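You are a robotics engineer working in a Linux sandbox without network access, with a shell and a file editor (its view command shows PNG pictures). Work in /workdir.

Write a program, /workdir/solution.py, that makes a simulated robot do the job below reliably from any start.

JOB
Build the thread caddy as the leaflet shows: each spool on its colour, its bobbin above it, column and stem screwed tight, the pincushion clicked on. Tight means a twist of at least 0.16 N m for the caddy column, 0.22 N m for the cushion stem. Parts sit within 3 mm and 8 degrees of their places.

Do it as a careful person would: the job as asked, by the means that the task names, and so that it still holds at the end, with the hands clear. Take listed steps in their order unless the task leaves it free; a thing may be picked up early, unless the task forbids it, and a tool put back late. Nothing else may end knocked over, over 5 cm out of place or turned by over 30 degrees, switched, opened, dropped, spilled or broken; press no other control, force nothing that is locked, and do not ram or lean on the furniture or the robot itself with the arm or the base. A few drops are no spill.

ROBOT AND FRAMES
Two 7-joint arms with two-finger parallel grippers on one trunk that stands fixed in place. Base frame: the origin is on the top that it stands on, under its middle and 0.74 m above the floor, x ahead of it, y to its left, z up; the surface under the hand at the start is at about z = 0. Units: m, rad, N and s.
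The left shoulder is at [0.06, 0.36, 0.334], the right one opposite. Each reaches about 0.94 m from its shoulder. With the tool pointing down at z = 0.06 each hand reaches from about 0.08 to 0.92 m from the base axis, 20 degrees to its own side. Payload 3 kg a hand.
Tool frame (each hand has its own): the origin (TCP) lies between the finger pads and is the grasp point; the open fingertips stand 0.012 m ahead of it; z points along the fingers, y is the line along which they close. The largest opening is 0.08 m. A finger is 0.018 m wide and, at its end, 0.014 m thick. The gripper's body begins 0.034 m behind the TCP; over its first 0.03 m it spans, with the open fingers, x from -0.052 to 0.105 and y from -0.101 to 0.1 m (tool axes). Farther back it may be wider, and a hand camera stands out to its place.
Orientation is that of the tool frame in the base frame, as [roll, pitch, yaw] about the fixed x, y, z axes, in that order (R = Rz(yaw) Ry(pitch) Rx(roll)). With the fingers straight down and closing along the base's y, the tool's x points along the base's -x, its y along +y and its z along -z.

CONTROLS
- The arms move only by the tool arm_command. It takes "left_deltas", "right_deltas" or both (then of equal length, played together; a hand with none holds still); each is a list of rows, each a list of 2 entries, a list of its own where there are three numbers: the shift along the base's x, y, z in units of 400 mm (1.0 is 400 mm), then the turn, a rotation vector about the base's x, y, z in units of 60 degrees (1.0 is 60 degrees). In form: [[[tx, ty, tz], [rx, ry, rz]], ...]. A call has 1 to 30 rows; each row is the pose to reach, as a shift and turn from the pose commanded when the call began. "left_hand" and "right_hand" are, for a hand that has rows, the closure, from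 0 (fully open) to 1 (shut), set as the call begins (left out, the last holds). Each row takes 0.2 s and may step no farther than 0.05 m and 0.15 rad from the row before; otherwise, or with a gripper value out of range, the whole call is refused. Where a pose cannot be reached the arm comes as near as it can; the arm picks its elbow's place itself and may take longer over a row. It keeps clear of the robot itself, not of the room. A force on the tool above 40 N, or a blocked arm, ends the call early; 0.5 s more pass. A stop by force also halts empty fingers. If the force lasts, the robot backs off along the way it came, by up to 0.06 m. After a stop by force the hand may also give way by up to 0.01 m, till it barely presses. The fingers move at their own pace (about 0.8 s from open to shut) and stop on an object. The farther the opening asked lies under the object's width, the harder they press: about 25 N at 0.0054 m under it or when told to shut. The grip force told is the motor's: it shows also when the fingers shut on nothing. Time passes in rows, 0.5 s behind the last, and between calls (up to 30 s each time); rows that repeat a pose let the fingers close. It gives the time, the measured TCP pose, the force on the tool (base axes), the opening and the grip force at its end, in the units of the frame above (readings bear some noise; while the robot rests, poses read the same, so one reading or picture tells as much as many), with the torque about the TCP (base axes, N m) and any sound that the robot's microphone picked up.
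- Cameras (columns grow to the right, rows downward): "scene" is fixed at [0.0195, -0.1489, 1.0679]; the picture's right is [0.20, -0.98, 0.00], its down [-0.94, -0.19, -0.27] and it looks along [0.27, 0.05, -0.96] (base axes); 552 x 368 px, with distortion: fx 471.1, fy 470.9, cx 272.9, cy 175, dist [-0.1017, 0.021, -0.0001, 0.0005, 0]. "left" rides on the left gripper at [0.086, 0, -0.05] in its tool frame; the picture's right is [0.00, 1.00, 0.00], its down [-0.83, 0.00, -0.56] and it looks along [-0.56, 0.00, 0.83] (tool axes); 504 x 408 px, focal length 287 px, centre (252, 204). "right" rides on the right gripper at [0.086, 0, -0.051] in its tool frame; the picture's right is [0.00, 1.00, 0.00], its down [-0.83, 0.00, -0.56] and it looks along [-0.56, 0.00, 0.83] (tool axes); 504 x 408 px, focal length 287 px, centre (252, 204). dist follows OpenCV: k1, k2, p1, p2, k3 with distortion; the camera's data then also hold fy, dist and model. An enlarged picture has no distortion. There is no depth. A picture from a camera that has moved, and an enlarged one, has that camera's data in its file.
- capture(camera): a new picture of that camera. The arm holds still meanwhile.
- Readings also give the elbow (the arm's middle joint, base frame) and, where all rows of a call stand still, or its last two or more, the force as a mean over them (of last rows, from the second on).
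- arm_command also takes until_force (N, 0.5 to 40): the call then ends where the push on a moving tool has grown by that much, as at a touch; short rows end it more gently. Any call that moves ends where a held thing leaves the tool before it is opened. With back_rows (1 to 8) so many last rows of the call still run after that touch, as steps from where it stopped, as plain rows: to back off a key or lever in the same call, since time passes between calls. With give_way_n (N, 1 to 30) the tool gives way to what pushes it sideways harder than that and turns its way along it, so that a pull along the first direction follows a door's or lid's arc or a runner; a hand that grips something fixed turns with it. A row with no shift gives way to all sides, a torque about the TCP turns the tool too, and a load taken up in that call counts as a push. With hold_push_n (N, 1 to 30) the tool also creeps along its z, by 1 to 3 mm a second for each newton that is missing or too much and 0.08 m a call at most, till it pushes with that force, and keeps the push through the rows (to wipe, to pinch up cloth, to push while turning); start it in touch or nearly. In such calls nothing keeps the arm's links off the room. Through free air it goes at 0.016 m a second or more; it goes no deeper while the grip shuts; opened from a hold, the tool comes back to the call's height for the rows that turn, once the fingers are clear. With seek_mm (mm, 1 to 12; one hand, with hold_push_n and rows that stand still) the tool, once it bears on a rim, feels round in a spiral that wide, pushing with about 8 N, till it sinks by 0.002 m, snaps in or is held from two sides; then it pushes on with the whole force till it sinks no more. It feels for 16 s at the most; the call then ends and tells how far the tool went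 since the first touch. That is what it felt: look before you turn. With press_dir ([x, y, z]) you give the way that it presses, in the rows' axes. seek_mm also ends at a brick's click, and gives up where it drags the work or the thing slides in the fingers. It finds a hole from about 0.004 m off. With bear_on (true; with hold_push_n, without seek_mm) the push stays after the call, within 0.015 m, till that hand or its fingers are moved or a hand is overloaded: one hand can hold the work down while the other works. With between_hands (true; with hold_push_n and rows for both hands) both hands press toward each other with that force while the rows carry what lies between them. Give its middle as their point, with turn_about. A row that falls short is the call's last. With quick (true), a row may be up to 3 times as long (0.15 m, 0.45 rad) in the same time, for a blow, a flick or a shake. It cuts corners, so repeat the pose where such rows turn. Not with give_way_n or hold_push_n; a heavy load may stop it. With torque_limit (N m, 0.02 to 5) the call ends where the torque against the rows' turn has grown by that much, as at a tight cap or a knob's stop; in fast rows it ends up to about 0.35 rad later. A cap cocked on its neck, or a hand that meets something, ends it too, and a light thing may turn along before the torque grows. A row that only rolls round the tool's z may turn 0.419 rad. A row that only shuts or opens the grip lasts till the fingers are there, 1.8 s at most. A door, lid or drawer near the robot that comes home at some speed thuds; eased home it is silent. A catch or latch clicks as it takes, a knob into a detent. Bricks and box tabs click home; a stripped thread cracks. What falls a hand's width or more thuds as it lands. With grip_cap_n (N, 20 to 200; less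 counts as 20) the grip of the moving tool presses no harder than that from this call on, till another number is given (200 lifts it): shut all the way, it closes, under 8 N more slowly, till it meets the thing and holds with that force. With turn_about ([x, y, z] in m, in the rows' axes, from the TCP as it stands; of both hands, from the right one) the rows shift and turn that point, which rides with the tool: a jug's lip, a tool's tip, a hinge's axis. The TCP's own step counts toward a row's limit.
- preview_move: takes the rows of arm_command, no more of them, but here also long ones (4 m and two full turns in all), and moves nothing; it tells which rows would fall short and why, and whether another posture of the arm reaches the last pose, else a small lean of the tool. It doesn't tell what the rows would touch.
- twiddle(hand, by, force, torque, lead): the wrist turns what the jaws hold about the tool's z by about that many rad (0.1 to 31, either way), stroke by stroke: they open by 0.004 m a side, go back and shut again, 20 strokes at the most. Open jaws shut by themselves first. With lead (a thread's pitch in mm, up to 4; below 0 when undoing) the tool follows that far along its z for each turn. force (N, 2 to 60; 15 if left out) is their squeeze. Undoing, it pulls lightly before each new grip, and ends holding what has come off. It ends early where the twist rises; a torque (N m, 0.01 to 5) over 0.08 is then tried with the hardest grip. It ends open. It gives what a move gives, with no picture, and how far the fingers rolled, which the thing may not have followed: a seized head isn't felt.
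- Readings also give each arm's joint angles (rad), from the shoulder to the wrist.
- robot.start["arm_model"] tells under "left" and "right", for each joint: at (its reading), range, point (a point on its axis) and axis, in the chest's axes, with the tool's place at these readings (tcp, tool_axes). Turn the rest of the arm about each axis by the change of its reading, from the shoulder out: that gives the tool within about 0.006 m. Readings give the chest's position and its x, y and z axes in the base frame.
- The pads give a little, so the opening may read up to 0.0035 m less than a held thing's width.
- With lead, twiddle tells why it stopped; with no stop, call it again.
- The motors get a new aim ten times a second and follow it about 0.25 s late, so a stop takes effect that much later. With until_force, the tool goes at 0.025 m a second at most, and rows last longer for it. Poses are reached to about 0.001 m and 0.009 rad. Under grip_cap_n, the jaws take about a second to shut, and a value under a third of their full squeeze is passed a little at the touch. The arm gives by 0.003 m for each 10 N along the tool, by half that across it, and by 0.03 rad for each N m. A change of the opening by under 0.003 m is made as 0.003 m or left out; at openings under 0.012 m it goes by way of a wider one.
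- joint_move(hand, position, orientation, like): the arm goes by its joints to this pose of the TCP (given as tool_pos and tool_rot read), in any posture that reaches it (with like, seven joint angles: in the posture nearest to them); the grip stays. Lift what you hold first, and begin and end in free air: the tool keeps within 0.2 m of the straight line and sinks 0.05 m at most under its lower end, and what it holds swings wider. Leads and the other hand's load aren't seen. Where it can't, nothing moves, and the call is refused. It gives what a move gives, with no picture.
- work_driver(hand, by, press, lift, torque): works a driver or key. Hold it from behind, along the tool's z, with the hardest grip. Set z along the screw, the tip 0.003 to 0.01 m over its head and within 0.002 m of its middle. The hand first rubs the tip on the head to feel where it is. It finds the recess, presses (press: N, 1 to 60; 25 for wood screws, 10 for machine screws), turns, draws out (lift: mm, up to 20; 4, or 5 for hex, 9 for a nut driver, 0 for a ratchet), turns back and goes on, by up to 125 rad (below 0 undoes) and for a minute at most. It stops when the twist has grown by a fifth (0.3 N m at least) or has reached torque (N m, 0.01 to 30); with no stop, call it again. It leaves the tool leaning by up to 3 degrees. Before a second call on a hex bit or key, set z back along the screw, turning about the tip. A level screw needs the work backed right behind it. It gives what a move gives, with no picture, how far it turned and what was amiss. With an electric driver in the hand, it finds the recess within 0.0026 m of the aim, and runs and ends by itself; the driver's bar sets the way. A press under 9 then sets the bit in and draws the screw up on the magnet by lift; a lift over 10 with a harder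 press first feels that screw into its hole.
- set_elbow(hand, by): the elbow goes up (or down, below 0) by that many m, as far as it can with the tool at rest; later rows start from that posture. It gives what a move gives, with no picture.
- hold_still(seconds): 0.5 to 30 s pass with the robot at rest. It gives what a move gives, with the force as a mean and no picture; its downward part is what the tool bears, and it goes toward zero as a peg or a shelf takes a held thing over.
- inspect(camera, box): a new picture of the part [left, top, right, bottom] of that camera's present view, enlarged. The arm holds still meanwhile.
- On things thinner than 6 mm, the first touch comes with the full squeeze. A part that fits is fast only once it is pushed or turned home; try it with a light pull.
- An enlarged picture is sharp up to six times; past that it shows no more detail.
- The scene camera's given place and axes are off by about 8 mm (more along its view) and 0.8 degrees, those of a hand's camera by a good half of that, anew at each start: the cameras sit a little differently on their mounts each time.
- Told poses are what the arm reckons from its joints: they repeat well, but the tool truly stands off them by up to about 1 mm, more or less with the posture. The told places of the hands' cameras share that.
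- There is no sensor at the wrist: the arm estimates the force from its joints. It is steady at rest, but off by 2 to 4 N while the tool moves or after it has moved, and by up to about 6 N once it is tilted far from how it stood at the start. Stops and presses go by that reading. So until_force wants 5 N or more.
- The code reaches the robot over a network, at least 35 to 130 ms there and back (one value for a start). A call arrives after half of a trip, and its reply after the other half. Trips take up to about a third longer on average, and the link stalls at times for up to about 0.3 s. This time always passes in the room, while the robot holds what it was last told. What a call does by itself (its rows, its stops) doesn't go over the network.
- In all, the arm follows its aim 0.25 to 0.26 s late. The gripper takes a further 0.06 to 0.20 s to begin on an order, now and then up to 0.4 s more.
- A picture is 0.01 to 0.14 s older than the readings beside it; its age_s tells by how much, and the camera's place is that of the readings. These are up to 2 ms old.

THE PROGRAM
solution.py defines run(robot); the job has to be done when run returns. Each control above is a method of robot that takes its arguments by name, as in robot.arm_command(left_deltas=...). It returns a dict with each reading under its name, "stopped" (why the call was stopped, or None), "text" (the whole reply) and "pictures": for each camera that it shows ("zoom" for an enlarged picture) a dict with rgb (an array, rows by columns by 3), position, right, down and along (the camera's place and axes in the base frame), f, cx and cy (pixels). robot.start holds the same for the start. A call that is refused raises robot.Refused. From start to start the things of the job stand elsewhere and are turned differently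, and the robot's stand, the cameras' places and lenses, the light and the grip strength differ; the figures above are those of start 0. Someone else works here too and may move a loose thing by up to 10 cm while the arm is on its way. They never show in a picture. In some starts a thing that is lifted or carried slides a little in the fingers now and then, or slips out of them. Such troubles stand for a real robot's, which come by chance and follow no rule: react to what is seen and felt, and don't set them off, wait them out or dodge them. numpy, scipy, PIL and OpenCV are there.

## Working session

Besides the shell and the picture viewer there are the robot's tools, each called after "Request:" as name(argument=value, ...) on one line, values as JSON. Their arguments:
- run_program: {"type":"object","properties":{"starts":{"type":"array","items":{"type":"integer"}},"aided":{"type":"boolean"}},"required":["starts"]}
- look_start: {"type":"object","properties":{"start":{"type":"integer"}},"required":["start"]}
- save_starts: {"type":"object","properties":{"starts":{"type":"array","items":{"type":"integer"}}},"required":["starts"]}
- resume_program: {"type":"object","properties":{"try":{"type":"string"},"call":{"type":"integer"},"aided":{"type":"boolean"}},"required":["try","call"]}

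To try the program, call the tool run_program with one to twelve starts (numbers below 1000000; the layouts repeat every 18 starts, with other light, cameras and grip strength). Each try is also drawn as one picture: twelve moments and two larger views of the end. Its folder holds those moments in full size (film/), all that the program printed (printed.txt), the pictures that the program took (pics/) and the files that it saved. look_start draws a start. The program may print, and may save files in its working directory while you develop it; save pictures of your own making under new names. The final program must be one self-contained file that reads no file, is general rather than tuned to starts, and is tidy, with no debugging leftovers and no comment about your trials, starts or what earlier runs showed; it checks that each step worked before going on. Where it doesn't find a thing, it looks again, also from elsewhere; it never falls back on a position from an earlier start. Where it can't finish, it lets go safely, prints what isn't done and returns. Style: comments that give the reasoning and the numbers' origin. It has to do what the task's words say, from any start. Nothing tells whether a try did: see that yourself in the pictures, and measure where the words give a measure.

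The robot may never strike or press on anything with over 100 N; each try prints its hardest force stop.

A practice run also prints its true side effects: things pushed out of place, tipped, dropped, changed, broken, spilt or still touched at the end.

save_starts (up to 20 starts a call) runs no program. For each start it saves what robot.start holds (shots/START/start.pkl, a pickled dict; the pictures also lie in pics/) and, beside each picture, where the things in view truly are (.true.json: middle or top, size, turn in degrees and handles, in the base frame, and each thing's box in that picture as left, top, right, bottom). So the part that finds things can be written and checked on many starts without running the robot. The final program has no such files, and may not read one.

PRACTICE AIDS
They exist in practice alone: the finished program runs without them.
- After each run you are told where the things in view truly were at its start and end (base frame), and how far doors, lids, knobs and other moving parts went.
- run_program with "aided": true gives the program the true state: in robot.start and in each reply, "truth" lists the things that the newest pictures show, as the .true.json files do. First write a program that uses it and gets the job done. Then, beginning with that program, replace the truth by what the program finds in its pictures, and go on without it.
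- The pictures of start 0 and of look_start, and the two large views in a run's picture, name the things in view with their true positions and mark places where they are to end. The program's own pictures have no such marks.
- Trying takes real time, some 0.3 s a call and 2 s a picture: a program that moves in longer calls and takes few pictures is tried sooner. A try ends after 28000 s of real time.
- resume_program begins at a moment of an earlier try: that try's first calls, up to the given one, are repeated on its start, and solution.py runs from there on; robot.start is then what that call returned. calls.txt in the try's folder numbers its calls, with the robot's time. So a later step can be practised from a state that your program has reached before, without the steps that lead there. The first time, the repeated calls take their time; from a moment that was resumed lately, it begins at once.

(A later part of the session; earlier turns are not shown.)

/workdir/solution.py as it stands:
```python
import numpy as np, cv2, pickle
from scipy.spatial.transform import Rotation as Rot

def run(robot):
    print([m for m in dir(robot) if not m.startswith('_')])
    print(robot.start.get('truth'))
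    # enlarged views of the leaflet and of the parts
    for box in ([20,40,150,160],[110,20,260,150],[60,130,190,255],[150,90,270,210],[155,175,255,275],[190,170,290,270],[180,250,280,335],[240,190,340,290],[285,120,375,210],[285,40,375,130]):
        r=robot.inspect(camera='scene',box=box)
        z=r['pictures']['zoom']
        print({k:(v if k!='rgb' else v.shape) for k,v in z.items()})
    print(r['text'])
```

View /workdir/tmp/a.png

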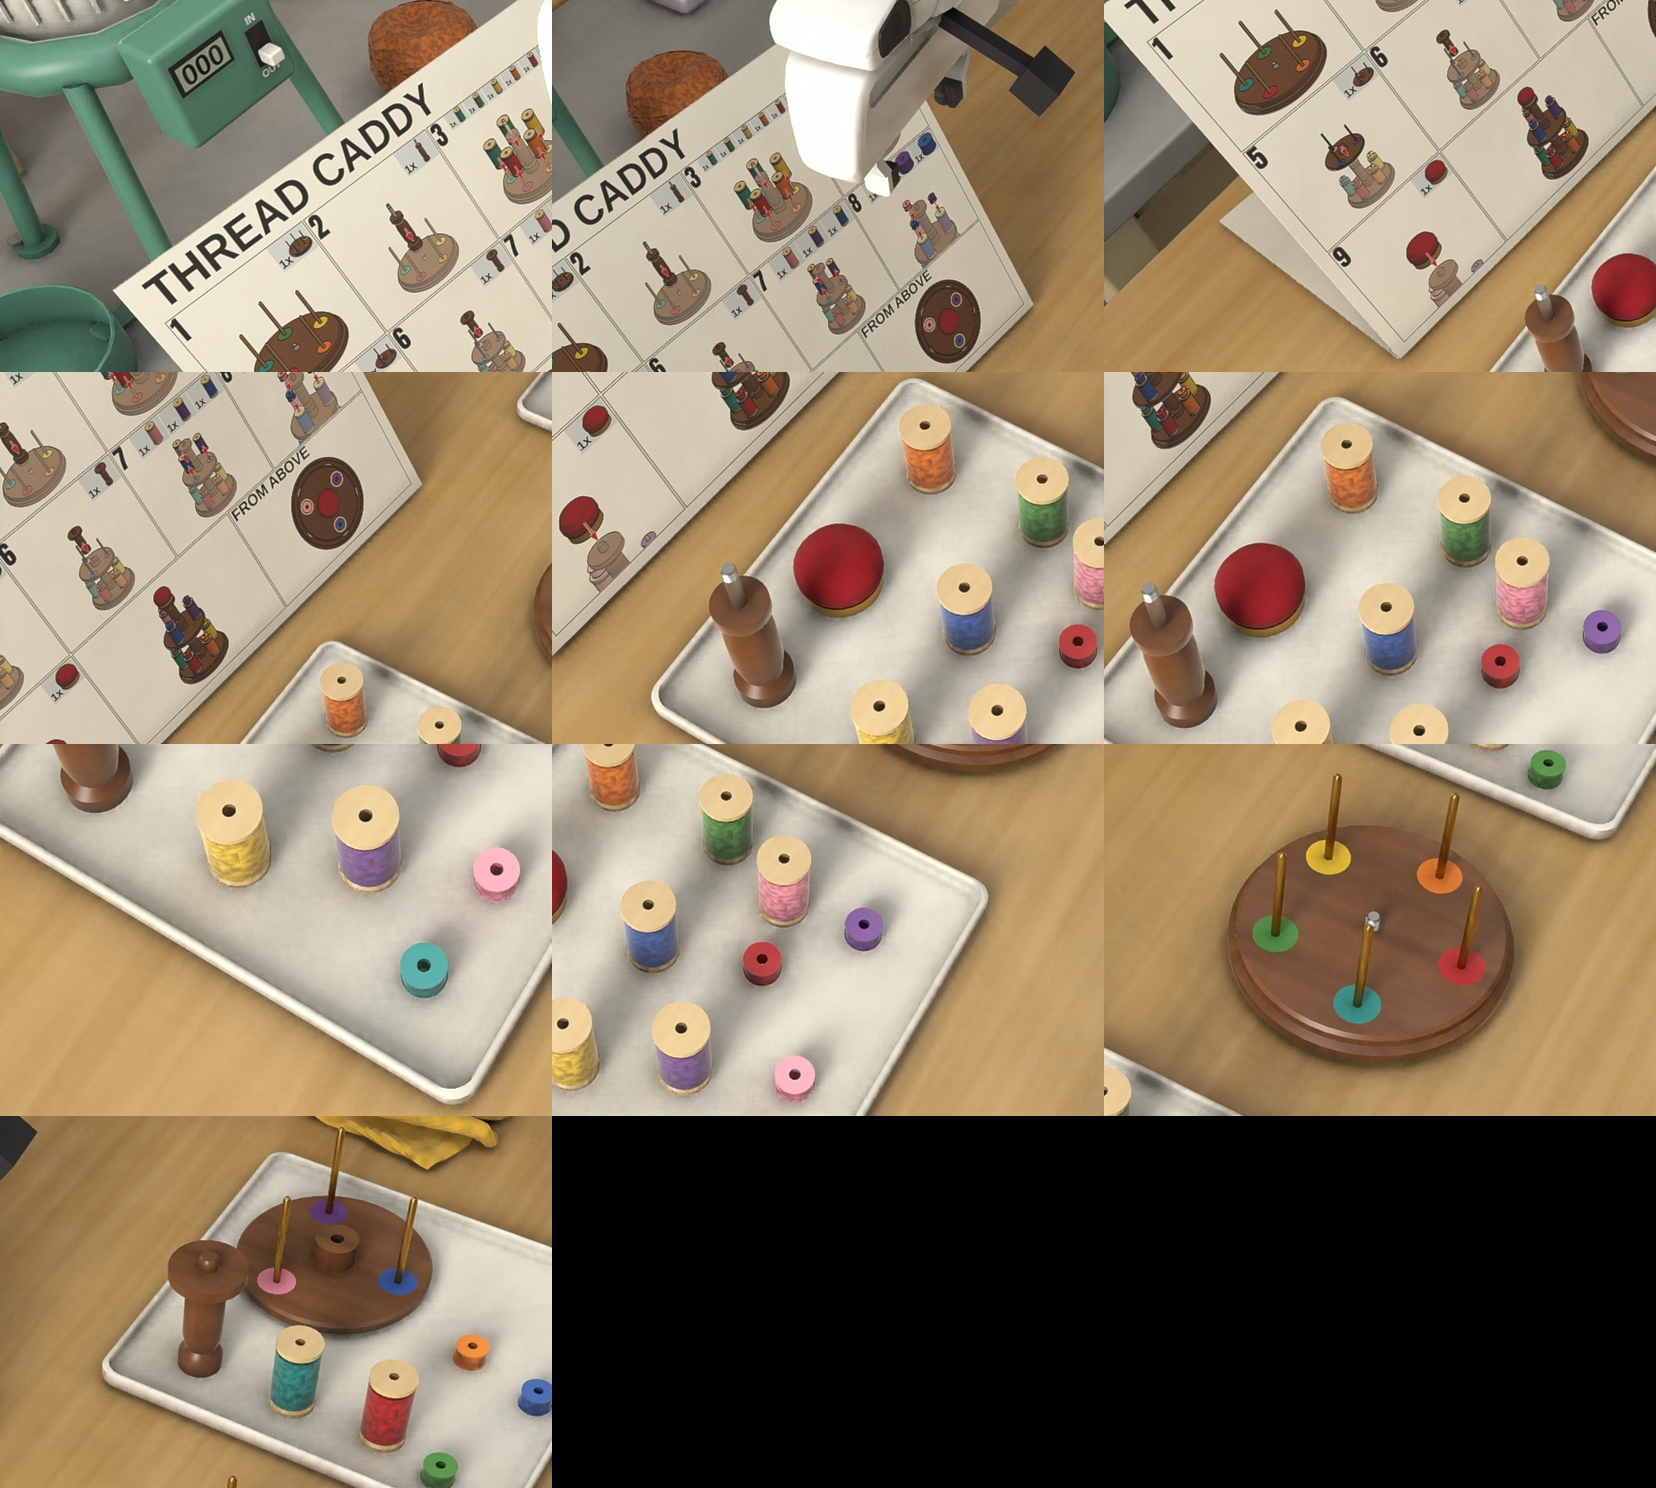

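```bash
mkdir -p /workdir/dev; cd /workdir/dev; cat > xlib.py <<'EOF'
import numpy as np, cv2, pickle, time
from scipy.spatial.transform import Rotation as Rot

def down(yaw=0.0, pitch=0.0):
    # yaw: heading in which the hand camera looks; pitch>0 tips the fingers towards that heading
    return Rot.from_euler('z',yaw)*Rot.from_euler('y',-pitch)*Rot.from_euler('xyz',[np.pi,0,np.pi])

class X:
    def __init__(s,robot):
        s.robot=robot; s.last=robot.start; s.n=0; s.shots=[]
        s.cmd={h:(s.pos(h),s.rot(h)) for h in ('left','right')}
    def pos(s,h): return np.array(s.last[h+'_tool_pos'],float)
    def rot(s,h): return Rot.from_euler('xyz',s.last[h+'_tool_rot'])
    def call(s,name,**k):
        r=getattr(s.robot,name)(**k)
        if 'left_tool_pos' in r: s.last=r
        return r
    def show(s,h,tag=''):
        r=s.last
        print(tag,'t',r['time'],h,r[h+'_tool_pos'],r[h+'_tool_rot'],'F',r[h+'_ft_force'],'M',r[h+'_moment'],'gap',r[h+'_finger_gap'],r[h+'_grasp_force'],'q',r[h+'_joint angles'],'stop',r['stopped'])
    def sync(s,h): s.cmd[h]=(s.pos(h),s.rot(h))
    def move(s,h,p=None,R=None,step=0.04,astep=0.13,gap=None,hold=0,**k):
        p0,R0=s.cmd[h]
        p=p0 if p is None else np.array(p,float); R=R0 if R is None else R
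        rv=(R*R0.inv()).as_rotvec(); d=p-p0
        n=int(max(1,np.ceil(np.linalg.norm(d)/step-1e-6),np.ceil(np.linalg.norm(rv)/astep-1e-6)))
        fr=[(i+1)/n for i in range(n)]+[1.0]*hold
        f0=0
        if gap is not None: k[h+'_hand']=float(np.clip(1-gap/0.08,0,1))
        while fr:
            part,fr=fr[:30],fr[30:]
            rows=[[list(map(float,d*(f-f0)/0.4)),list(map(float,rv*(f-f0)/np.radians(60)))] for f in part]
            r=s.call('arm_command',**{h+'_deltas':rows},**k)
            f0=part[-1]
            if r['stopped']:
                s.sync(h); return r
        s.cmd[h]=(p,R)
        return r
    def snap(s,cam,box=None,tag=''):
        r=s.robot.capture(camera=cam) if box is None else s.robot.inspect(camera=cam,box=[int(b) for b in box])
        p=r['pictures']['zoom' if box is not None else cam]
        d=dict(p); d['tag']=tag; d['cam']=cam
        d['read']={k:v for k,v in s.last.items() if k not in('pictures','text','arm_model','truth')}
        d['truth']=r.get('truth')
        pickle.dump(d,open('shot%03d.pkl'%s.n,'wb')); s.n+=1
        return d
    def look(s,h,target,dist,yaw=0.0,pitch=0.0):
        R=down(yaw,pitch)
        al=R.apply([-0.5626,0,0.8267]); c=np.array(target)-al*dist
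        return s.move(h,c-R.apply([0.086,0,-0.05]),R)
EOF
cat > e1.py <<'EOF'
def run(robot):
    x=X(robot)
    r=x.move('left',x.pos('left')+[0,0,0.1]); print(r['text']); print(r.keys(), r['pictures'].keys())
    r=x.look('left',[0.61,0.35,0.13],0.40,yaw=-0.12,pitch=0.35); x.show('left')
    x.snap('left')
    for j in range(3):
        for i in range(3):
            x.snap('left',[92+i*105,90+j*80,92+i*105+115,90+j*80+93])
    x.snap('scene')
EOF
cat xlib.py e1.py > ../solution.py
```

```text
(no output)
```

Request:
run_program(starts=[3])

```text
start 3: the program ran to its end; ended at 5 s after 13 calls; force stops 0; side effects: none; picture: runs/004_start3/film.png
truly, at the start (base frame, m): caddy tier middle [0.361, -0.217, 0.043], turned -97.0 degrees; silk spool middle [0.287, -0.087, 0.029], turned -97.0 degrees; silk bobbin middle [0.33, 0.33, 0.01], turned 86.0 degrees; silk spool middle [0.455, 0.26, 0.029], turned -97.0 degrees; silk bobbin middle [0.256, -0.172, 0.01], turned -179.0 degrees; silk spool middle [0.399, 0.421, 0.029], turned -97.0 degrees; silk bobbin middle [0.157, -0.222, 0.006], turned 26.0 degrees; silk spool middle [0.38, 0.266, 0.029], turned -97.0 degrees; silk bobbin middle [0.246, -0.067, 0.01], turned -75.0 degrees; silk spool middle [0.346, -0.093, 0.029], turned -97.0 degrees; silk bobbin middle [0.3, 0.437, 0.01], turned -97.0 degrees; silk spool middle [0.389, 0.343, 0.029], turned -97.0 degrees; silk bobbin middle [0.208, -0.15, 0.01], turned -86.0 degrees; silk spool middle [0.344, 0.399, 0.029], turned -97.0 degrees; silk bobbin middle [0.288, 0.289, 0.01], turned -83.0 degrees; silk spool middle [0.335, 0.289, 0.029], turned 76.0 degrees
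truly, at the end (base frame, m): caddy tier middle [0.361, -0.217, 0.043], turned -97.0 degrees; silk bobbin middle [0.33, 0.33, 0.01], turned 86.0 degrees; silk spool middle [0.455, 0.26, 0.029], turned -97.0 degrees; silk spool middle [0.399, 0.421, 0.029], turned -97.0 degrees; silk bobbin middle [0.157, -0.222, 0.006], turned 26.0 degrees; silk spool middle [0.38, 0.266, 0.029], turned -97.0 degrees; silk bobbin middle [0.3, 0.437, 0.01], turned -97.0 degrees; silk spool middle [0.389, 0.343, 0.029], turned -97.0 degrees; silk bobbin middle [0.208, -0.15, 0.01], turned -86.0 degrees; silk spool middle [0.344, 0.399, 0.029], turned -97.0 degrees; silk bobbin middle [0.288, 0.289, 0.01], turned -83.0 degrees; silk spool middle [0.335, 0.289, 0.029], turned 76.0 degrees; silk bobbin middle [0.289, 0.384, 0.01], turned -97.0 degrees; caddy column middle [0.476, 0.413, 0.065], turned -97.0 degrees; cushion stem middle [0.411, -0.103, 0.047], turned -97.0 degrees; pincushion middle [0.468, 0.344, 0.021], turned -97.0 degrees
time: 1.2
left_tool_pos: [0.522, 0.1521, 0.3811]
left_tool_rot: [3.141, 0.002, -3.14]
left_ft_force: [0.9, -1.2, -0.6]
left_moment: [0.21, 0.01, 0.1]
left_finger_gap: 0.0799
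left_grasp_force: 0.1
left_joint angles: [-0.145, -0.183, 0.536, 2.121, 0.101, 1.18, 0.346]
left_elbow: [0.0781, 0.3201, 0.6579]
right_tool_pos: [0.4756, -0.2979, 0.3047]
right_tool_rot: [-3.14, 0.0, -3.14]
right_ft_force: [0.0, -0.1, -0.5]
right_moment: [-0.01, -0.02, -0.02]
right_finger_gap: 0.0799
right_grasp_force: 0.1
right_joint angles: [0.063, -0.354, 0.082, 2.52, 0.033, 0.976, 0.12]
right_elbow: [0.0269, -0.355, 0.6591]
left joints allow a turn about the tool's z of: [4.014, -1.745]
chest position: [0.0001, -0.0, 0.3339]
chest axes: [[1.0, 0.0, 0.0], [0.0, 1.0, 0.0], [0.0, 0.0, 1.0]]
dict_keys(['stopped', 'text', 'time', 'left_tool_pos', 'left_tool_rot', 'left_ft_force', 'left_moment', 'left_finger_gap', 'left_grasp_force', 'left_joint angles', 'left_elbow', 'right_tool_pos', 'right_tool_rot', 'right_ft_force', 'right_moment', 'right_finger_gap', 'right_grasp_force', 'right_joint angles', 'right_elbow', "left joints allow a turn about the tool's z of", 'chest position', 'chest axes', 'pictures']) dict_keys([])
 t 3.2 left [0.3849, 0.3769, 0.3458] [-3.14, 0.353, 3.016] F [1.2, -1.1, -0.2] M [0.07, 0.13, 0.18] gap 0.0799 0.2 q [-0.148, -0.97, 0.07, 2.929, 0.185, 0.845, -0.325] stop None
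```

```bash
cd /workdir; ls runs/004_start3; cat > dev/v.py <<'EOF'
import sys,pickle,glob,cv2,numpy as np
def load(run):
    d=glob.glob(f'/workdir/runs/{int(run):03d}_*')[0]
    return [pickle.load(open(f,'rb')) for f in sorted(glob.glob(d+'/**/shot*.pkl',recursive=True))]
def grid(ims,cols,out='/workdir/tmp/a.png',scale=1,labels=None):
    h=max(i.shape[0] for i in ims); w=max(i.shape[1] for i in ims)
    rows=(len(ims)+cols-1)//cols
    G=np.zeros((rows*h,cols*w,3),np.uint8)
    for k,i in enumerate(ims):
        i=np.ascontiguousarray(i).copy()
        if labels: cv2.putText(i,str(labels[k]),(4,16),0,0.5,(255,255,0),1,cv2.LINE_AA)
        G[k//cols*h:k//cols*h+i.shape[0],k%cols*w:k%cols*w+i.shape[1]]=i
    if scale!=1: G=cv2.resize(G,None,fx=scale,fy=scale,interpolation=cv2.INTER_AREA if scale<1 else cv2.INTER_CUBIC)
    cv2.imwrite(out,G[:,:,::-1])
if __name__=='__main__':
    S=load(sys.argv[1]); idx=eval(sys.argv[2]) if len(sys.argv)>2 else range(len(S))
    idx=[i for i in idx if i<len(S)]
    grid([S[i]['rgb'] for i in idx],int(sys.argv[3]) if len(sys.argv)>3 else 3,scale=float(sys.argv[4]) if len(sys.argv)>4 else 1,labels=[f"{i} {S[i]['tag']}" for i in idx])
EOF
cd dev; python3 -c "
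from v import *
S=load(4)
grid([S[i]['rgb'][::-1,::-1] for i in range(9,0,-1)],3)
print({k:v for k,v in S[1].items() if k not in('rgb','read')},S[1]['rgb'].shape)
"
```

```text
calls.txt
film
film.png
pics
printed.txt
shot000.pkl
shot001.pkl
shot002.pkl
shot003.pkl
shot004.pkl
shot005.pkl
shot006.pkl
shot007.pkl
shot008.pkl
shot009.pkl
shot010.pkl
solution.py
{'position': array([0.2868, 0.3891, 0.3638]), 'right': array([1.243e-01, 9.922e-01, 8.000e-04]), 'down': array([ 0.5812, -0.0735,  0.8104]), 'along': array([ 0.8042, -0.1002, -0.5858]), 'f': 1257.7, 'cx': 701.2, 'cy': 499.8, 'age_s': 0.053, 'tag': '', 'cam': 'left', 'truth': None} (408, 504, 3)
```

View /workdir/tmp/a.png

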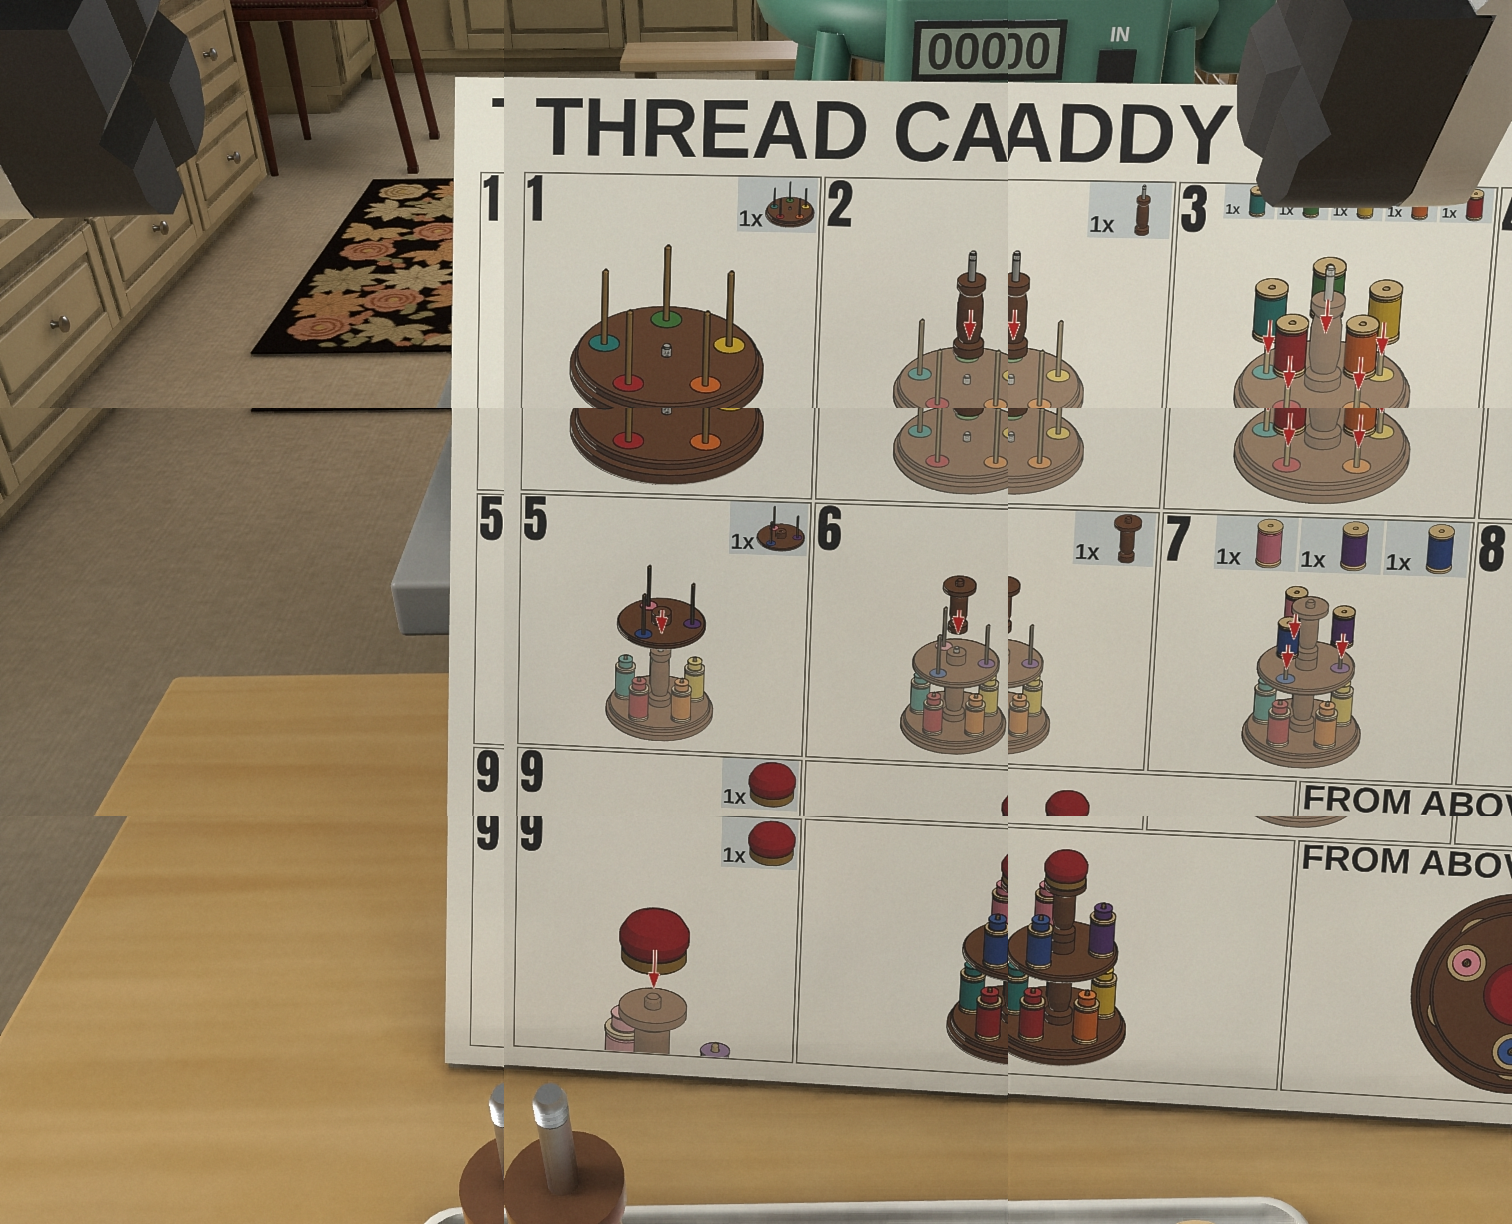

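```bash
cd /workdir/dev; cat >> xlib.py <<'EOF'
def proj(c,P):
    d=np.atleast_2d(P)-c['position']; z=d@c['along']
    return np.c_[c['cx']+c['f']*(d@c['right'])/z, c['cy']+c['f']*(d@c['down'])/z]
def zoom_on(x,cam,full,P,size,tag=''):
    u,v=proj(full,P)[0]; z=(np.array(P)-full['position'])@full['along']
    H,W=full['rgb'].shape[:2]
    hh=min(H/2-1,full['f']*size/z/2); hw=hh*W/H
    u=np.clip(u,hw,W-hw); v=np.clip(v,hh,H-hh)
    return x.snap(cam,[u-hw,v-hh,u+hw,v+hh],tag)
EOF
cat > e2.py <<'EOF'
def run(robot):
    x=X(robot)
    r=x.move('left',x.pos('left')+[0,0,0.1])
    r=x.look('left',[0.56,0.22,0.06],0.30,yaw=-0.12,pitch=0.35); x.show('left')
    f=x.snap('left')
    zoom_on(x,'left',f,[0.545,0.225,0.05],0.11,'above')
    zoom_on(x,'left',f,[0.56,0.35,0.05],0.11,'whole')
    x.look('left',[0.45,0.35,0.1],0.40)
    # low side views from the right hand
    B=[0.325,0.095,0.05]
    for yaw,pitch,dist in ((0.8,0.5,0.36),(1.5,0.5,0.36),(0.0,0.0,0.3),(2.2,0.0,0.3),(1.0,-0.55,0.3)):
        x.look('right',B,dist,yaw,pitch); x.show('right')
        f=x.snap('right',tag='full'); zoom_on(x,'right',f,B,0.15,'base')
        zoom_on(x,'right',f,[0.476,0.413,0.065],0.15,'col') if pitch>0.3 else None
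    x.look('right',[0.4,-0.3,0.2],0.3)
    T=[0.375,-0.18,0.05]
    for yaw,pitch,dist in ((-0.8,0.5,0.36),(-1.5,0.5,0.36),(-2.2,0.0,0.3),(-1.0,-0.55,0.3)):
        x.look('left',T,dist,yaw,pitch); x.show('left')
        f=x.snap('left',tag='full'); zoom_on(x,'left',f,[0.361,-0.217,0.04],0.13,'tier'); zoom_on(x,'left',f,[0.411,-0.103,0.047],0.11,'stem')
EOF
cat xlib.py e2.py > ../solution.py
```

```text
(no output)
```

Request:
run_program(starts=[3])

```text
start 3: the program ran to its end; ended at 35 s after 40 calls; force stops 0; side effects: none; picture: runs/005_start3/film.png
truly, at the start (base frame, m): caddy tier middle [0.361, -0.217, 0.043], turned -97.0 degrees; silk spool middle [0.287, -0.087, 0.029], turned -97.0 degrees; silk bobbin middle [0.33, 0.33, 0.01], turned 86.0 degrees; silk spool middle [0.455, 0.26, 0.029], turned -97.0 degrees; silk bobbin middle [0.256, -0.172, 0.01], turned -179.0 degrees; silk spool middle [0.399, 0.421, 0.029], turned -97.0 degrees; silk bobbin middle [0.157, -0.222, 0.006], turned 26.0 degrees; silk spool middle [0.38, 0.266, 0.029], turned -97.0 degrees; silk bobbin middle [0.246, -0.067, 0.01], turned -75.0 degrees; silk spool middle [0.346, -0.093, 0.029], turned -97.0 degrees; silk bobbin middle [0.3, 0.437, 0.01], turned -97.0 degrees; silk spool middle [0.389, 0.343, 0.029], turned -97.0 degrees; silk bobbin middle [0.208, -0.15, 0.01], turned -86.0 degrees; silk spool middle [0.344, 0.399, 0.029], turned -97.0 degrees; silk bobbin middle [0.288, 0.289, 0.01], turned -83.0 degrees; silk spool middle [0.335, 0.289, 0.029], turned 76.0 degrees
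truly, at the end (base frame, m): caddy tier middle [0.361, -0.217, 0.043], turned -97.0 degrees; silk spool middle [0.287, -0.087, 0.029], turned -97.0 degrees; silk bobbin middle [0.33, 0.33, 0.01], turned 86.0 degrees; silk spool middle [0.455, 0.26, 0.029], turned -97.0 degrees; silk bobbin middle [0.256, -0.172, 0.01], turned -179.0 degrees; silk spool middle [0.399, 0.421, 0.029], turned -97.0 degrees; silk bobbin middle [0.157, -0.222, 0.006], turned 26.0 degrees; silk spool middle [0.38, 0.266, 0.029], turned -97.0 degrees; silk bobbin middle [0.246, -0.067, 0.01], turned -75.0 degrees; silk spool middle [0.346, -0.093, 0.029], turned -97.0 degrees; silk bobbin middle [0.3, 0.437, 0.01], turned -97.0 degrees; silk spool middle [0.389, 0.343, 0.029], turned -97.0 degrees; silk bobbin middle [0.208, -0.15, 0.01], turned -86.0 degrees; silk spool middle [0.344, 0.399, 0.029], turned -97.0 degrees; silk bobbin middle [0.288, 0.289, 0.01], turned -83.0 degrees; silk spool middle [0.335, 0.289, 0.029], turned 76.0 degrees
 t 3.2 left [0.4156, 0.2378, 0.2174] [-3.142, 0.349, 3.021] F [1.0, -0.3, -0.1] M [0.03, 0.18, 0.12] gap 0.0799 0.2 q [0.024, -0.464, 0.431, 2.978, 0.305, 0.267, 0.044] stop None
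 t 8.3 right [0.2714, -0.139, 0.2423] [3.099, 0.331, -2.616] F [0.7, 0.3, 0.1] M [0.18, 0.06, -0.01] gap 0.0799 0.1 q [-0.145, -1.721, 1.206, 3.032, 1.436, 1.499, -0.56] stop None
 t 10.6 right [0.4104, -0.2005, 0.2423] [3.089, 0.333, -1.911] F [0.3, 0.1, -0.3] M [0.05, 0.11, -0.02] gap 0.0799 0.0 q [-0.869, -1.044, 1.143, 2.714, 1.306, 1.363, -1.787] stop None
 t 14.2 right [0.3422, 0.0199, 0.2786] [-3.053, -0.148, 2.88] F [0.5, -1.5, -0.4] M [0.22, 0.07, -0.09] gap 0.0799 0.1 q [-0.757, -1.061, 1.346, 2.194, 1.011, 1.614, 0.422] stop None
 t 18.5 right [0.4737, -0.0472, 0.2785] [-3.056, -0.15, -1.201] F [-0.2, 0.2, -0.3] M [0.1, 0.03, -0.03] gap 0.0799 0.1 q [-0.88, -0.642, 1.468, 2.246, 0.576, 0.995, -1.691] stop None
 t 21.6 right [0.4426, 0.0476, 0.2928] [-2.881, -0.674, -2.475] F [-0.5, -1.6, -0.7] M [0.14, -0.03, -0.03] gap 0.0799 0.0 q [-1.457, -1.061, 1.782, 1.337, 0.559, 2.063, -0.445] stop None
 t 27.7 left [0.2212, -0.0209, 0.212] [3.137, 0.499, 2.342] F [1.6, 0.5, 0.2] M [0.09, 0.15, 0.06] gap 0.0799 0.1 q [0.262, -0.496, 1.229, 2.848, 1.025, 0.154, -0.251] stop None
 t 30.1 left [0.3597, 0.0416, 0.2115] [3.14, 0.501, 1.641] F [0.2, -0.8, -0.9] M [0.04, -0.11, 0.17] gap 0.0799 0.0 q [0.466, -0.215, 0.368, 2.721, 1.093, 0.424, -1.632] stop None
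 t 32.5 left [0.4239, -0.1134, 0.2486] [-3.136, 0.0, 0.941] F [-0.9, -0.5, -0.4] M [0.05, -0.13, 0.07] gap 0.0799 0.1 q [0.473, 0.264, 0.468, 1.979, -0.145, 0.937, -1.187] stop None
 t 34.7 left [0.4079, -0.1609, 0.2552] [-3.056, -0.276, 1.525] F [-1.0, 0.2, 0.6] M [-0.08, -0.03, -0.07] gap 0.0799 0.0 q [0.705, 0.503, 0.374, 1.559, -0.251, 1.401, -0.464] stop None
```

```bash
cd /workdir/dev; python3 -c "
from v import *
S=load(5)
print([(i,s['tag']) for i,s in enumerate(S)])
idx=[1,2,4,7,10,12,14,5,8]
grid([S[i]['rgb'][::-1,::-1] for i in idx],3,labels=idx)
idx=[16,17,19,20,22,23,25,26,6]
grid([S[i]['rgb'][::-1,::-1] for i in idx],3,labels=idx,out='/workdir/tmp/b.png')
"
```

```text
[(0, ''), (1, 'above'), (2, 'whole'), (3, 'full'), (4, 'base'), (5, 'col'), (6, 'full'), (7, 'base'), (8, 'col'), (9, 'full'), (10, 'base'), (11, 'full'), (12, 'base'), (13, 'full'), (14, 'base'), (15, 'full'), (16, 'tier'), (17, 'stem'), (18, 'full'), (19, 'tier'), (20, 'stem'), (21, 'full'), (22, 'tier'), (23, 'stem'), (24, 'full'), (25, 'tier'), (26, 'stem')]
```

View /workdir/tmp/a.png

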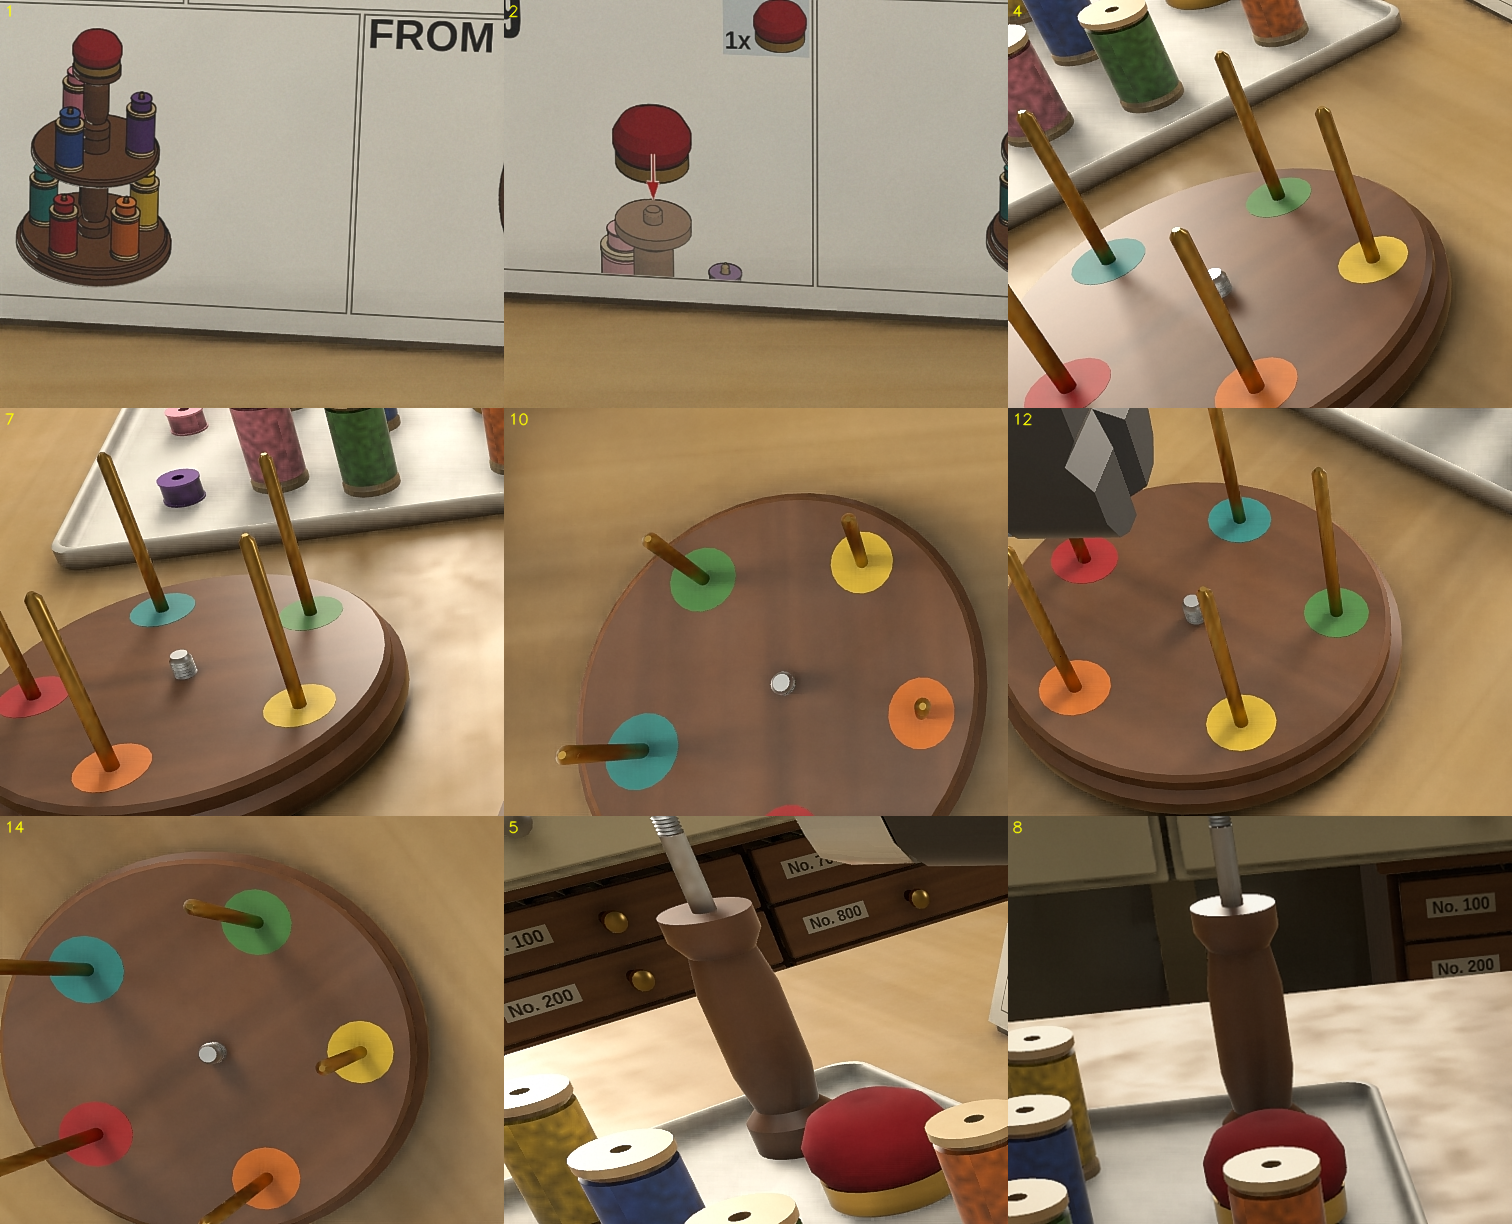

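View /workdir/tmp/b.png

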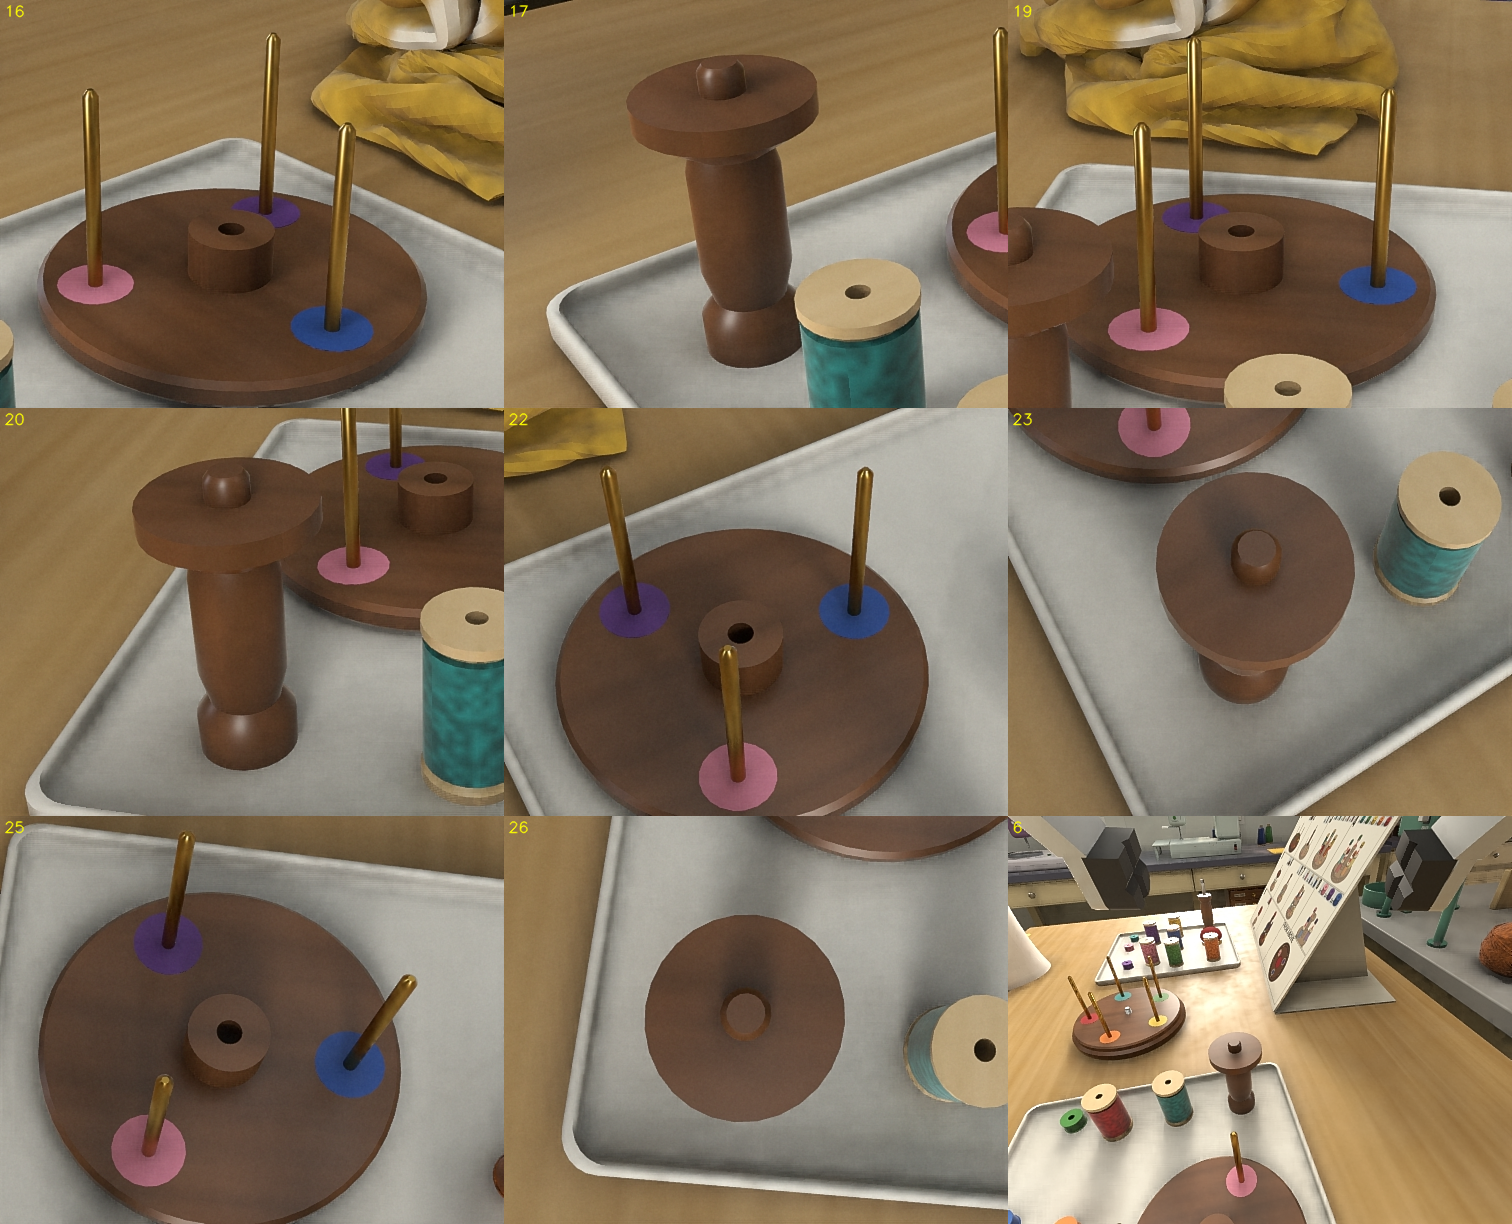

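```bash
cd /workdir/dev; cat > meas.py <<'EOF'
from v import *
S=load(5)
def ray(i,u,v,ox,oy):
    c=S[i]; u=503-(u-ox); v=407-(v-oy)
    d=c['along']+c['right']*(u-c['cx'])/c['f']+c['down']*(v-c['cy'])/c['f']
    return c['position'],d/np.linalg.norm(d)
def tri(name,obs):
    A=np.zeros((3,3));b=np.zeros(3);R=[]
    for i,u,v in obs:
        o,d=ray(i,u,v,u//504*504,v//408*408); M=np.eye(3)-np.outer(d,d);A+=M;b+=M@o;R.append((o,M))
    P=np.linalg.solve(A,b); print(name,(P*1000).round(1),[round(1000*np.linalg.norm(M@(P-o)),1) for o,M in R]); return P
g=tri('green',[(4,1278,197),(7,310,613),(10,703,579),(12,1336,612),(14,256,922)])
y=tri('yellow',[(4,1373,259),(7,299,705),(10,861,562),(12,1241,722),(14,360,1052)])
t=tri('teal',[(4,1108,261),(7,162,609),(10,642,751),(12,1239,520),(14,87,969)])
o=tri('orange',[(7,112,768),(10,921,713),(12,1075,687),(14,266,1178)])
s=tri('stud',[(4,1215,272),(7,179,655),(10,781,683),(12,1192,600),(14,209,1054)])
tri('gtip',[(4,1221,54),(7,265,455),(10,647,539),(12,1319,470),(14,189,906)])
tri('ytip',[(4,1322,109),(7,246,536),(10,848,517),(12,1204,591),(14,322,1068)])
print(np.linalg.norm(g-y)/2/np.sin(np.pi/5),np.linalg.norm(g-t)/2/np.sin(np.pi/5),np.linalg.norm(o-y)/2/np.sin(np.pi/5))
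p=tri('pink',[(16,95,284),(19,1148,329),(22,738,776),(25,148,1151)])
b=tri('blue',[(16,332,329),(19,1378,285),(22,854,611),(25,349,1064)])
v=tri('purple',[(16,266,212),(19,1196,217),(22,634,609),(25,168,943)])
tri('hub',[(16,231,229),(19,1241,231),(22,740,633),(25,229,1032)])
tri('ptip',[(16,89,90),(19,1142,124),(22,728,649),(25,164,1079)])
tri('btip',[(16,347,124),(19,1388,90),(22,865,469),(25,410,979)])
print(np.linalg.norm(p-b)/3**.5,np.linalg.norm(p-v)/3**.5,np.linalg.norm(v-b)/3**.5,(p+b+v)/3)
tri('knob',[(17,720,63),(20,226,473),(23,1256,548),(26,745,1015)])
tri('cap',[(17,722,92),(20,227,500),(23,1255,566),(26,745,1018)])
P=tri('spool',[(17,857,292),(20,477,618),(23,1449,496),(26,984,1050)])
for i,Q in ((26,P),(25,p),(14,g),(10,g),(8,np.array([.476,.413,.1])),(20,np.array([.411,-.103,.05]))):
    c=S[i]; print(i,'mm/px',1000*((Q-c['position'])@c['along'])/c['f'])
EOF
python3 meas.py; python3 -c "
from v import *
S=load(5)
print(S[0]['rgb'].shape)
grid([cv2.resize(S[26]['rgb'][::-1,::-1][180:290,440:504],None,fx=6,fy=6,interpolation=cv2.INTER_CUBIC),cv2.resize(S[25]['rgb'][::-1,::-1][170:280,170:280],None,fx=6,fy=6,interpolation=cv2.INTER_CUBIC),cv2.resize(S[7]['rgb'][::-1,::-1][190:300,160:310],None,fx=6,fy=6,interpolation=cv2.INTER_CUBIC)[:,:500]],3)
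"
```

```text
green [345.1 119.6  30. ] [np.float64(1.7), np.float64(1.3), np.float64(3.1), np.float64(2.8), np.float64(4.4)]
yellow [337.6  57.7  29.4] [np.float64(2.0), np.float64(1.2), np.float64(2.9), np.float64(3.0), np.float64(4.4)]
teal [288.4 145.9  30.2] [np.float64(1.9), np.float64(1.7), np.float64(3.3), np.float64(2.9), np.float64(5.0)]
orange [276.6  45.7  30.5] [np.float64(2.2), np.float64(3.0), np.float64(2.8), np.float64(4.8)]
stud [299.   93.5  38.7] [np.float64(1.9), np.float64(1.6), np.float64(2.9), np.float64(3.4), np.float64(4.6)]
gtip [345.6 119.6  97.3] [np.float64(1.8), np.float64(1.0), np.float64(2.8), np.float64(2.4), np.float64(3.7)]
ytip [338.2  57.2  96.9] [np.float64(1.9), np.float64(1.1), np.float64(3.0), np.float64(2.5), np.float64(4.0)]
0.05306165584002499 0.05321441491723214 0.052949710512496195
pink [ 392.4 -180.9   12.7] [np.float64(1.7), np.float64(0.4), np.float64(2.0), np.float64(0.7)]
blue [ 321.3 -212.4   12.8] [np.float64(1.3), np.float64(0.6), np.float64(1.4), np.float64(0.7)]
purple [ 383.8 -258.4   12.5] [np.float64(1.1), np.float64(0.2), np.float64(1.6), np.float64(0.8)]
hub [ 366.1 -217.2   28.7] [np.float64(1.5), np.float64(0.3), np.float64(1.7), np.float64(0.6)]
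ptip [ 392.9 -181.    80.5] [np.float64(2.0), np.float64(0.1), np.float64(1.8), np.float64(0.2)]
btip [ 322.3 -212.2   80.8] [np.float64(1.2), np.float64(0.2), np.float64(1.7), np.float64(0.6)]
0.04488804322819039 0.04504416997846908 0.04480526496302408 [ 0.36586026 -0.21724323  0.01268311]
knob [ 414.  -102.5   87.9] [np.float64(1.9), np.float64(0.3), np.float64(2.4), np.float64(0.6)]
cap [ 414.2 -101.9   80. ] [np.float64(1.9), np.float64(0.6), np.float64(1.8), np.float64(0.6)]
spool [350.  -93.4  52.9] [np.float64(2.2), np.float64(0.5), np.float64(2.1), np.float64(0.4)]
26 mm/px 0.2679997990106239
25 mm/px 0.3329825368100439
14 mm/px 0.386409826337706
10 mm/px 0.39656804451819183
8 mm/px 0.357556004961441
20 mm/px 0.2674467982972557
(408, 504, 3)
```

```bash
cd /workdir/dev; cat > meas2.py <<'EOF'
from v import *
from scipy.optimize import least_squares
from scipy.spatial.transform import Rotation as Rot
S=load(5)
OB={'right':{'green':[(4,1278,197),(7,310,613),(10,703,579),(12,1336,612),(14,256,922)],
'yellow':[(4,1373,259),(7,299,705),(10,861,562),(12,1241,722),(14,360,1052)],
'teal':[(4,1108,261),(7,162,609),(10,642,751),(12,1239,520),(14,87,969)],
'orange':[(7,112,768),(10,921,713),(12,1075,687),(14,266,1178)],
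'stud':[(4,1215,272),(7,179,655),(10,781,683),(12,1192,600),(14,209,1054)],
'gtip':[(4,1221,54),(7,265,455),(10,647,539),(12,1319,470),(14,189,906)],
'ytip':[(4,1322,109),(7,246,536),(10,848,517),(12,1204,591),(14,322,1068)]},
'left':{'pink':[(16,95,284),(19,1148,329),(22,738,776),(25,148,1151)],
'blue':[(16,332,329),(19,1378,285),(22,854,611),(25,349,1064)],
'purple':[(16,266,212),(19,1196,217),(22,634,609),(25,168,943)],
'hub':[(16,231,229),(19,1241,231),(22,740,633),(25,229,1032)],
'ptip':[(16,89,90),(19,1142,124),(22,728,649),(25,164,1079)],
'btip':[(16,347,124),(19,1388,90),(22,865,469),(25,410,979)],
'knob':[(17,720,63),(20,226,473),(23,1256,548),(26,745,1015)],
'cap':[(17,722,92),(20,227,500),(23,1255,566),(26,745,1018)],
'spool':[(17,857,292),(20,477,618),(23,1449,496),(26,984,1050)]}}
for h,ob in OB.items():
    names=list(ob)
    def res(x):
        out=[]
        for k,n in enumerate(names):
            P=x[6+3*k:9+3*k]
            for i,u,v in ob[n]:
                c=S[i]; u=503-u%504; v=407-v%408
                M=np.c_[c['right'],c['down'],c['along']]
                q=Rot.from_rotvec(x[3:6]).inv().apply(M.T@(P-c['position'])-x[:3])
                out+=[(q[0]/q[2]-(u-c['cx'])/c['f'])*q[2]/0.0003,(q[1]/q[2]-(v-c['cy'])/c['f'])*q[2]/0.0003]
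        return np.r_[out,x[:3]/0.003,x[3:6]/0.006]
    x0=np.r_[np.zeros(6),np.tile([0.33,0,0.03],len(names))]
    r=least_squares(res,x0); x=r.x
    print(h,(x[:3]*1000).round(1),np.degrees(x[3:6]).round(2),'rms mm',0.3*np.sqrt(np.mean(r.fun**2)), 'sd',(np.sqrt(np.diag(np.linalg.inv(r.jac.T@r.jac)))[:9]*1000).round(2))
    for k,n in enumerate(names): print('  ',n,(x[6+3*k:9+3*k]*1000).round(1))
EOF
python3 meas2.py
```

```text
right [ 3.  -2.1  7. ] [ 0.64 -0.28 -0.1 ] rms mm 0.2605453205300269 sd [0.64 0.63 1.95 1.62 1.61 1.7  0.55 0.7  0.47]
   green [343.8 117.6  21.7]
   yellow [336.2  55.8  22. ]
   teal [287.4 143.9  21.9]
   orange [275.1  44.   22. ]
   stud [298.   91.6  31.1]
   gtip [344.4 118.   88.8]
   ytip [336.9  55.7  89.3]
left [-2.9  0.7 -2.1] [-0.1  -0.17  0.35] rms mm 0.1881846368909747 sd [0.68 0.8  2.08 2.73 2.05 2.19 0.24 0.27 0.49]
   pink [ 388.6 -181.1   14.5]
   blue [ 317.2 -212.1   14.6]
   purple [ 379.5 -258.8   14.3]
   hub [ 361.9 -217.3   30.5]
   ptip [ 388.9 -181.3   82.2]
   btip [ 317.8 -212.1   82.4]
   knob [ 410.7 -102.7   89.7]
   cap [ 410.9 -102.1   81.8]
   spool [346.5 -93.1  54.7]
```

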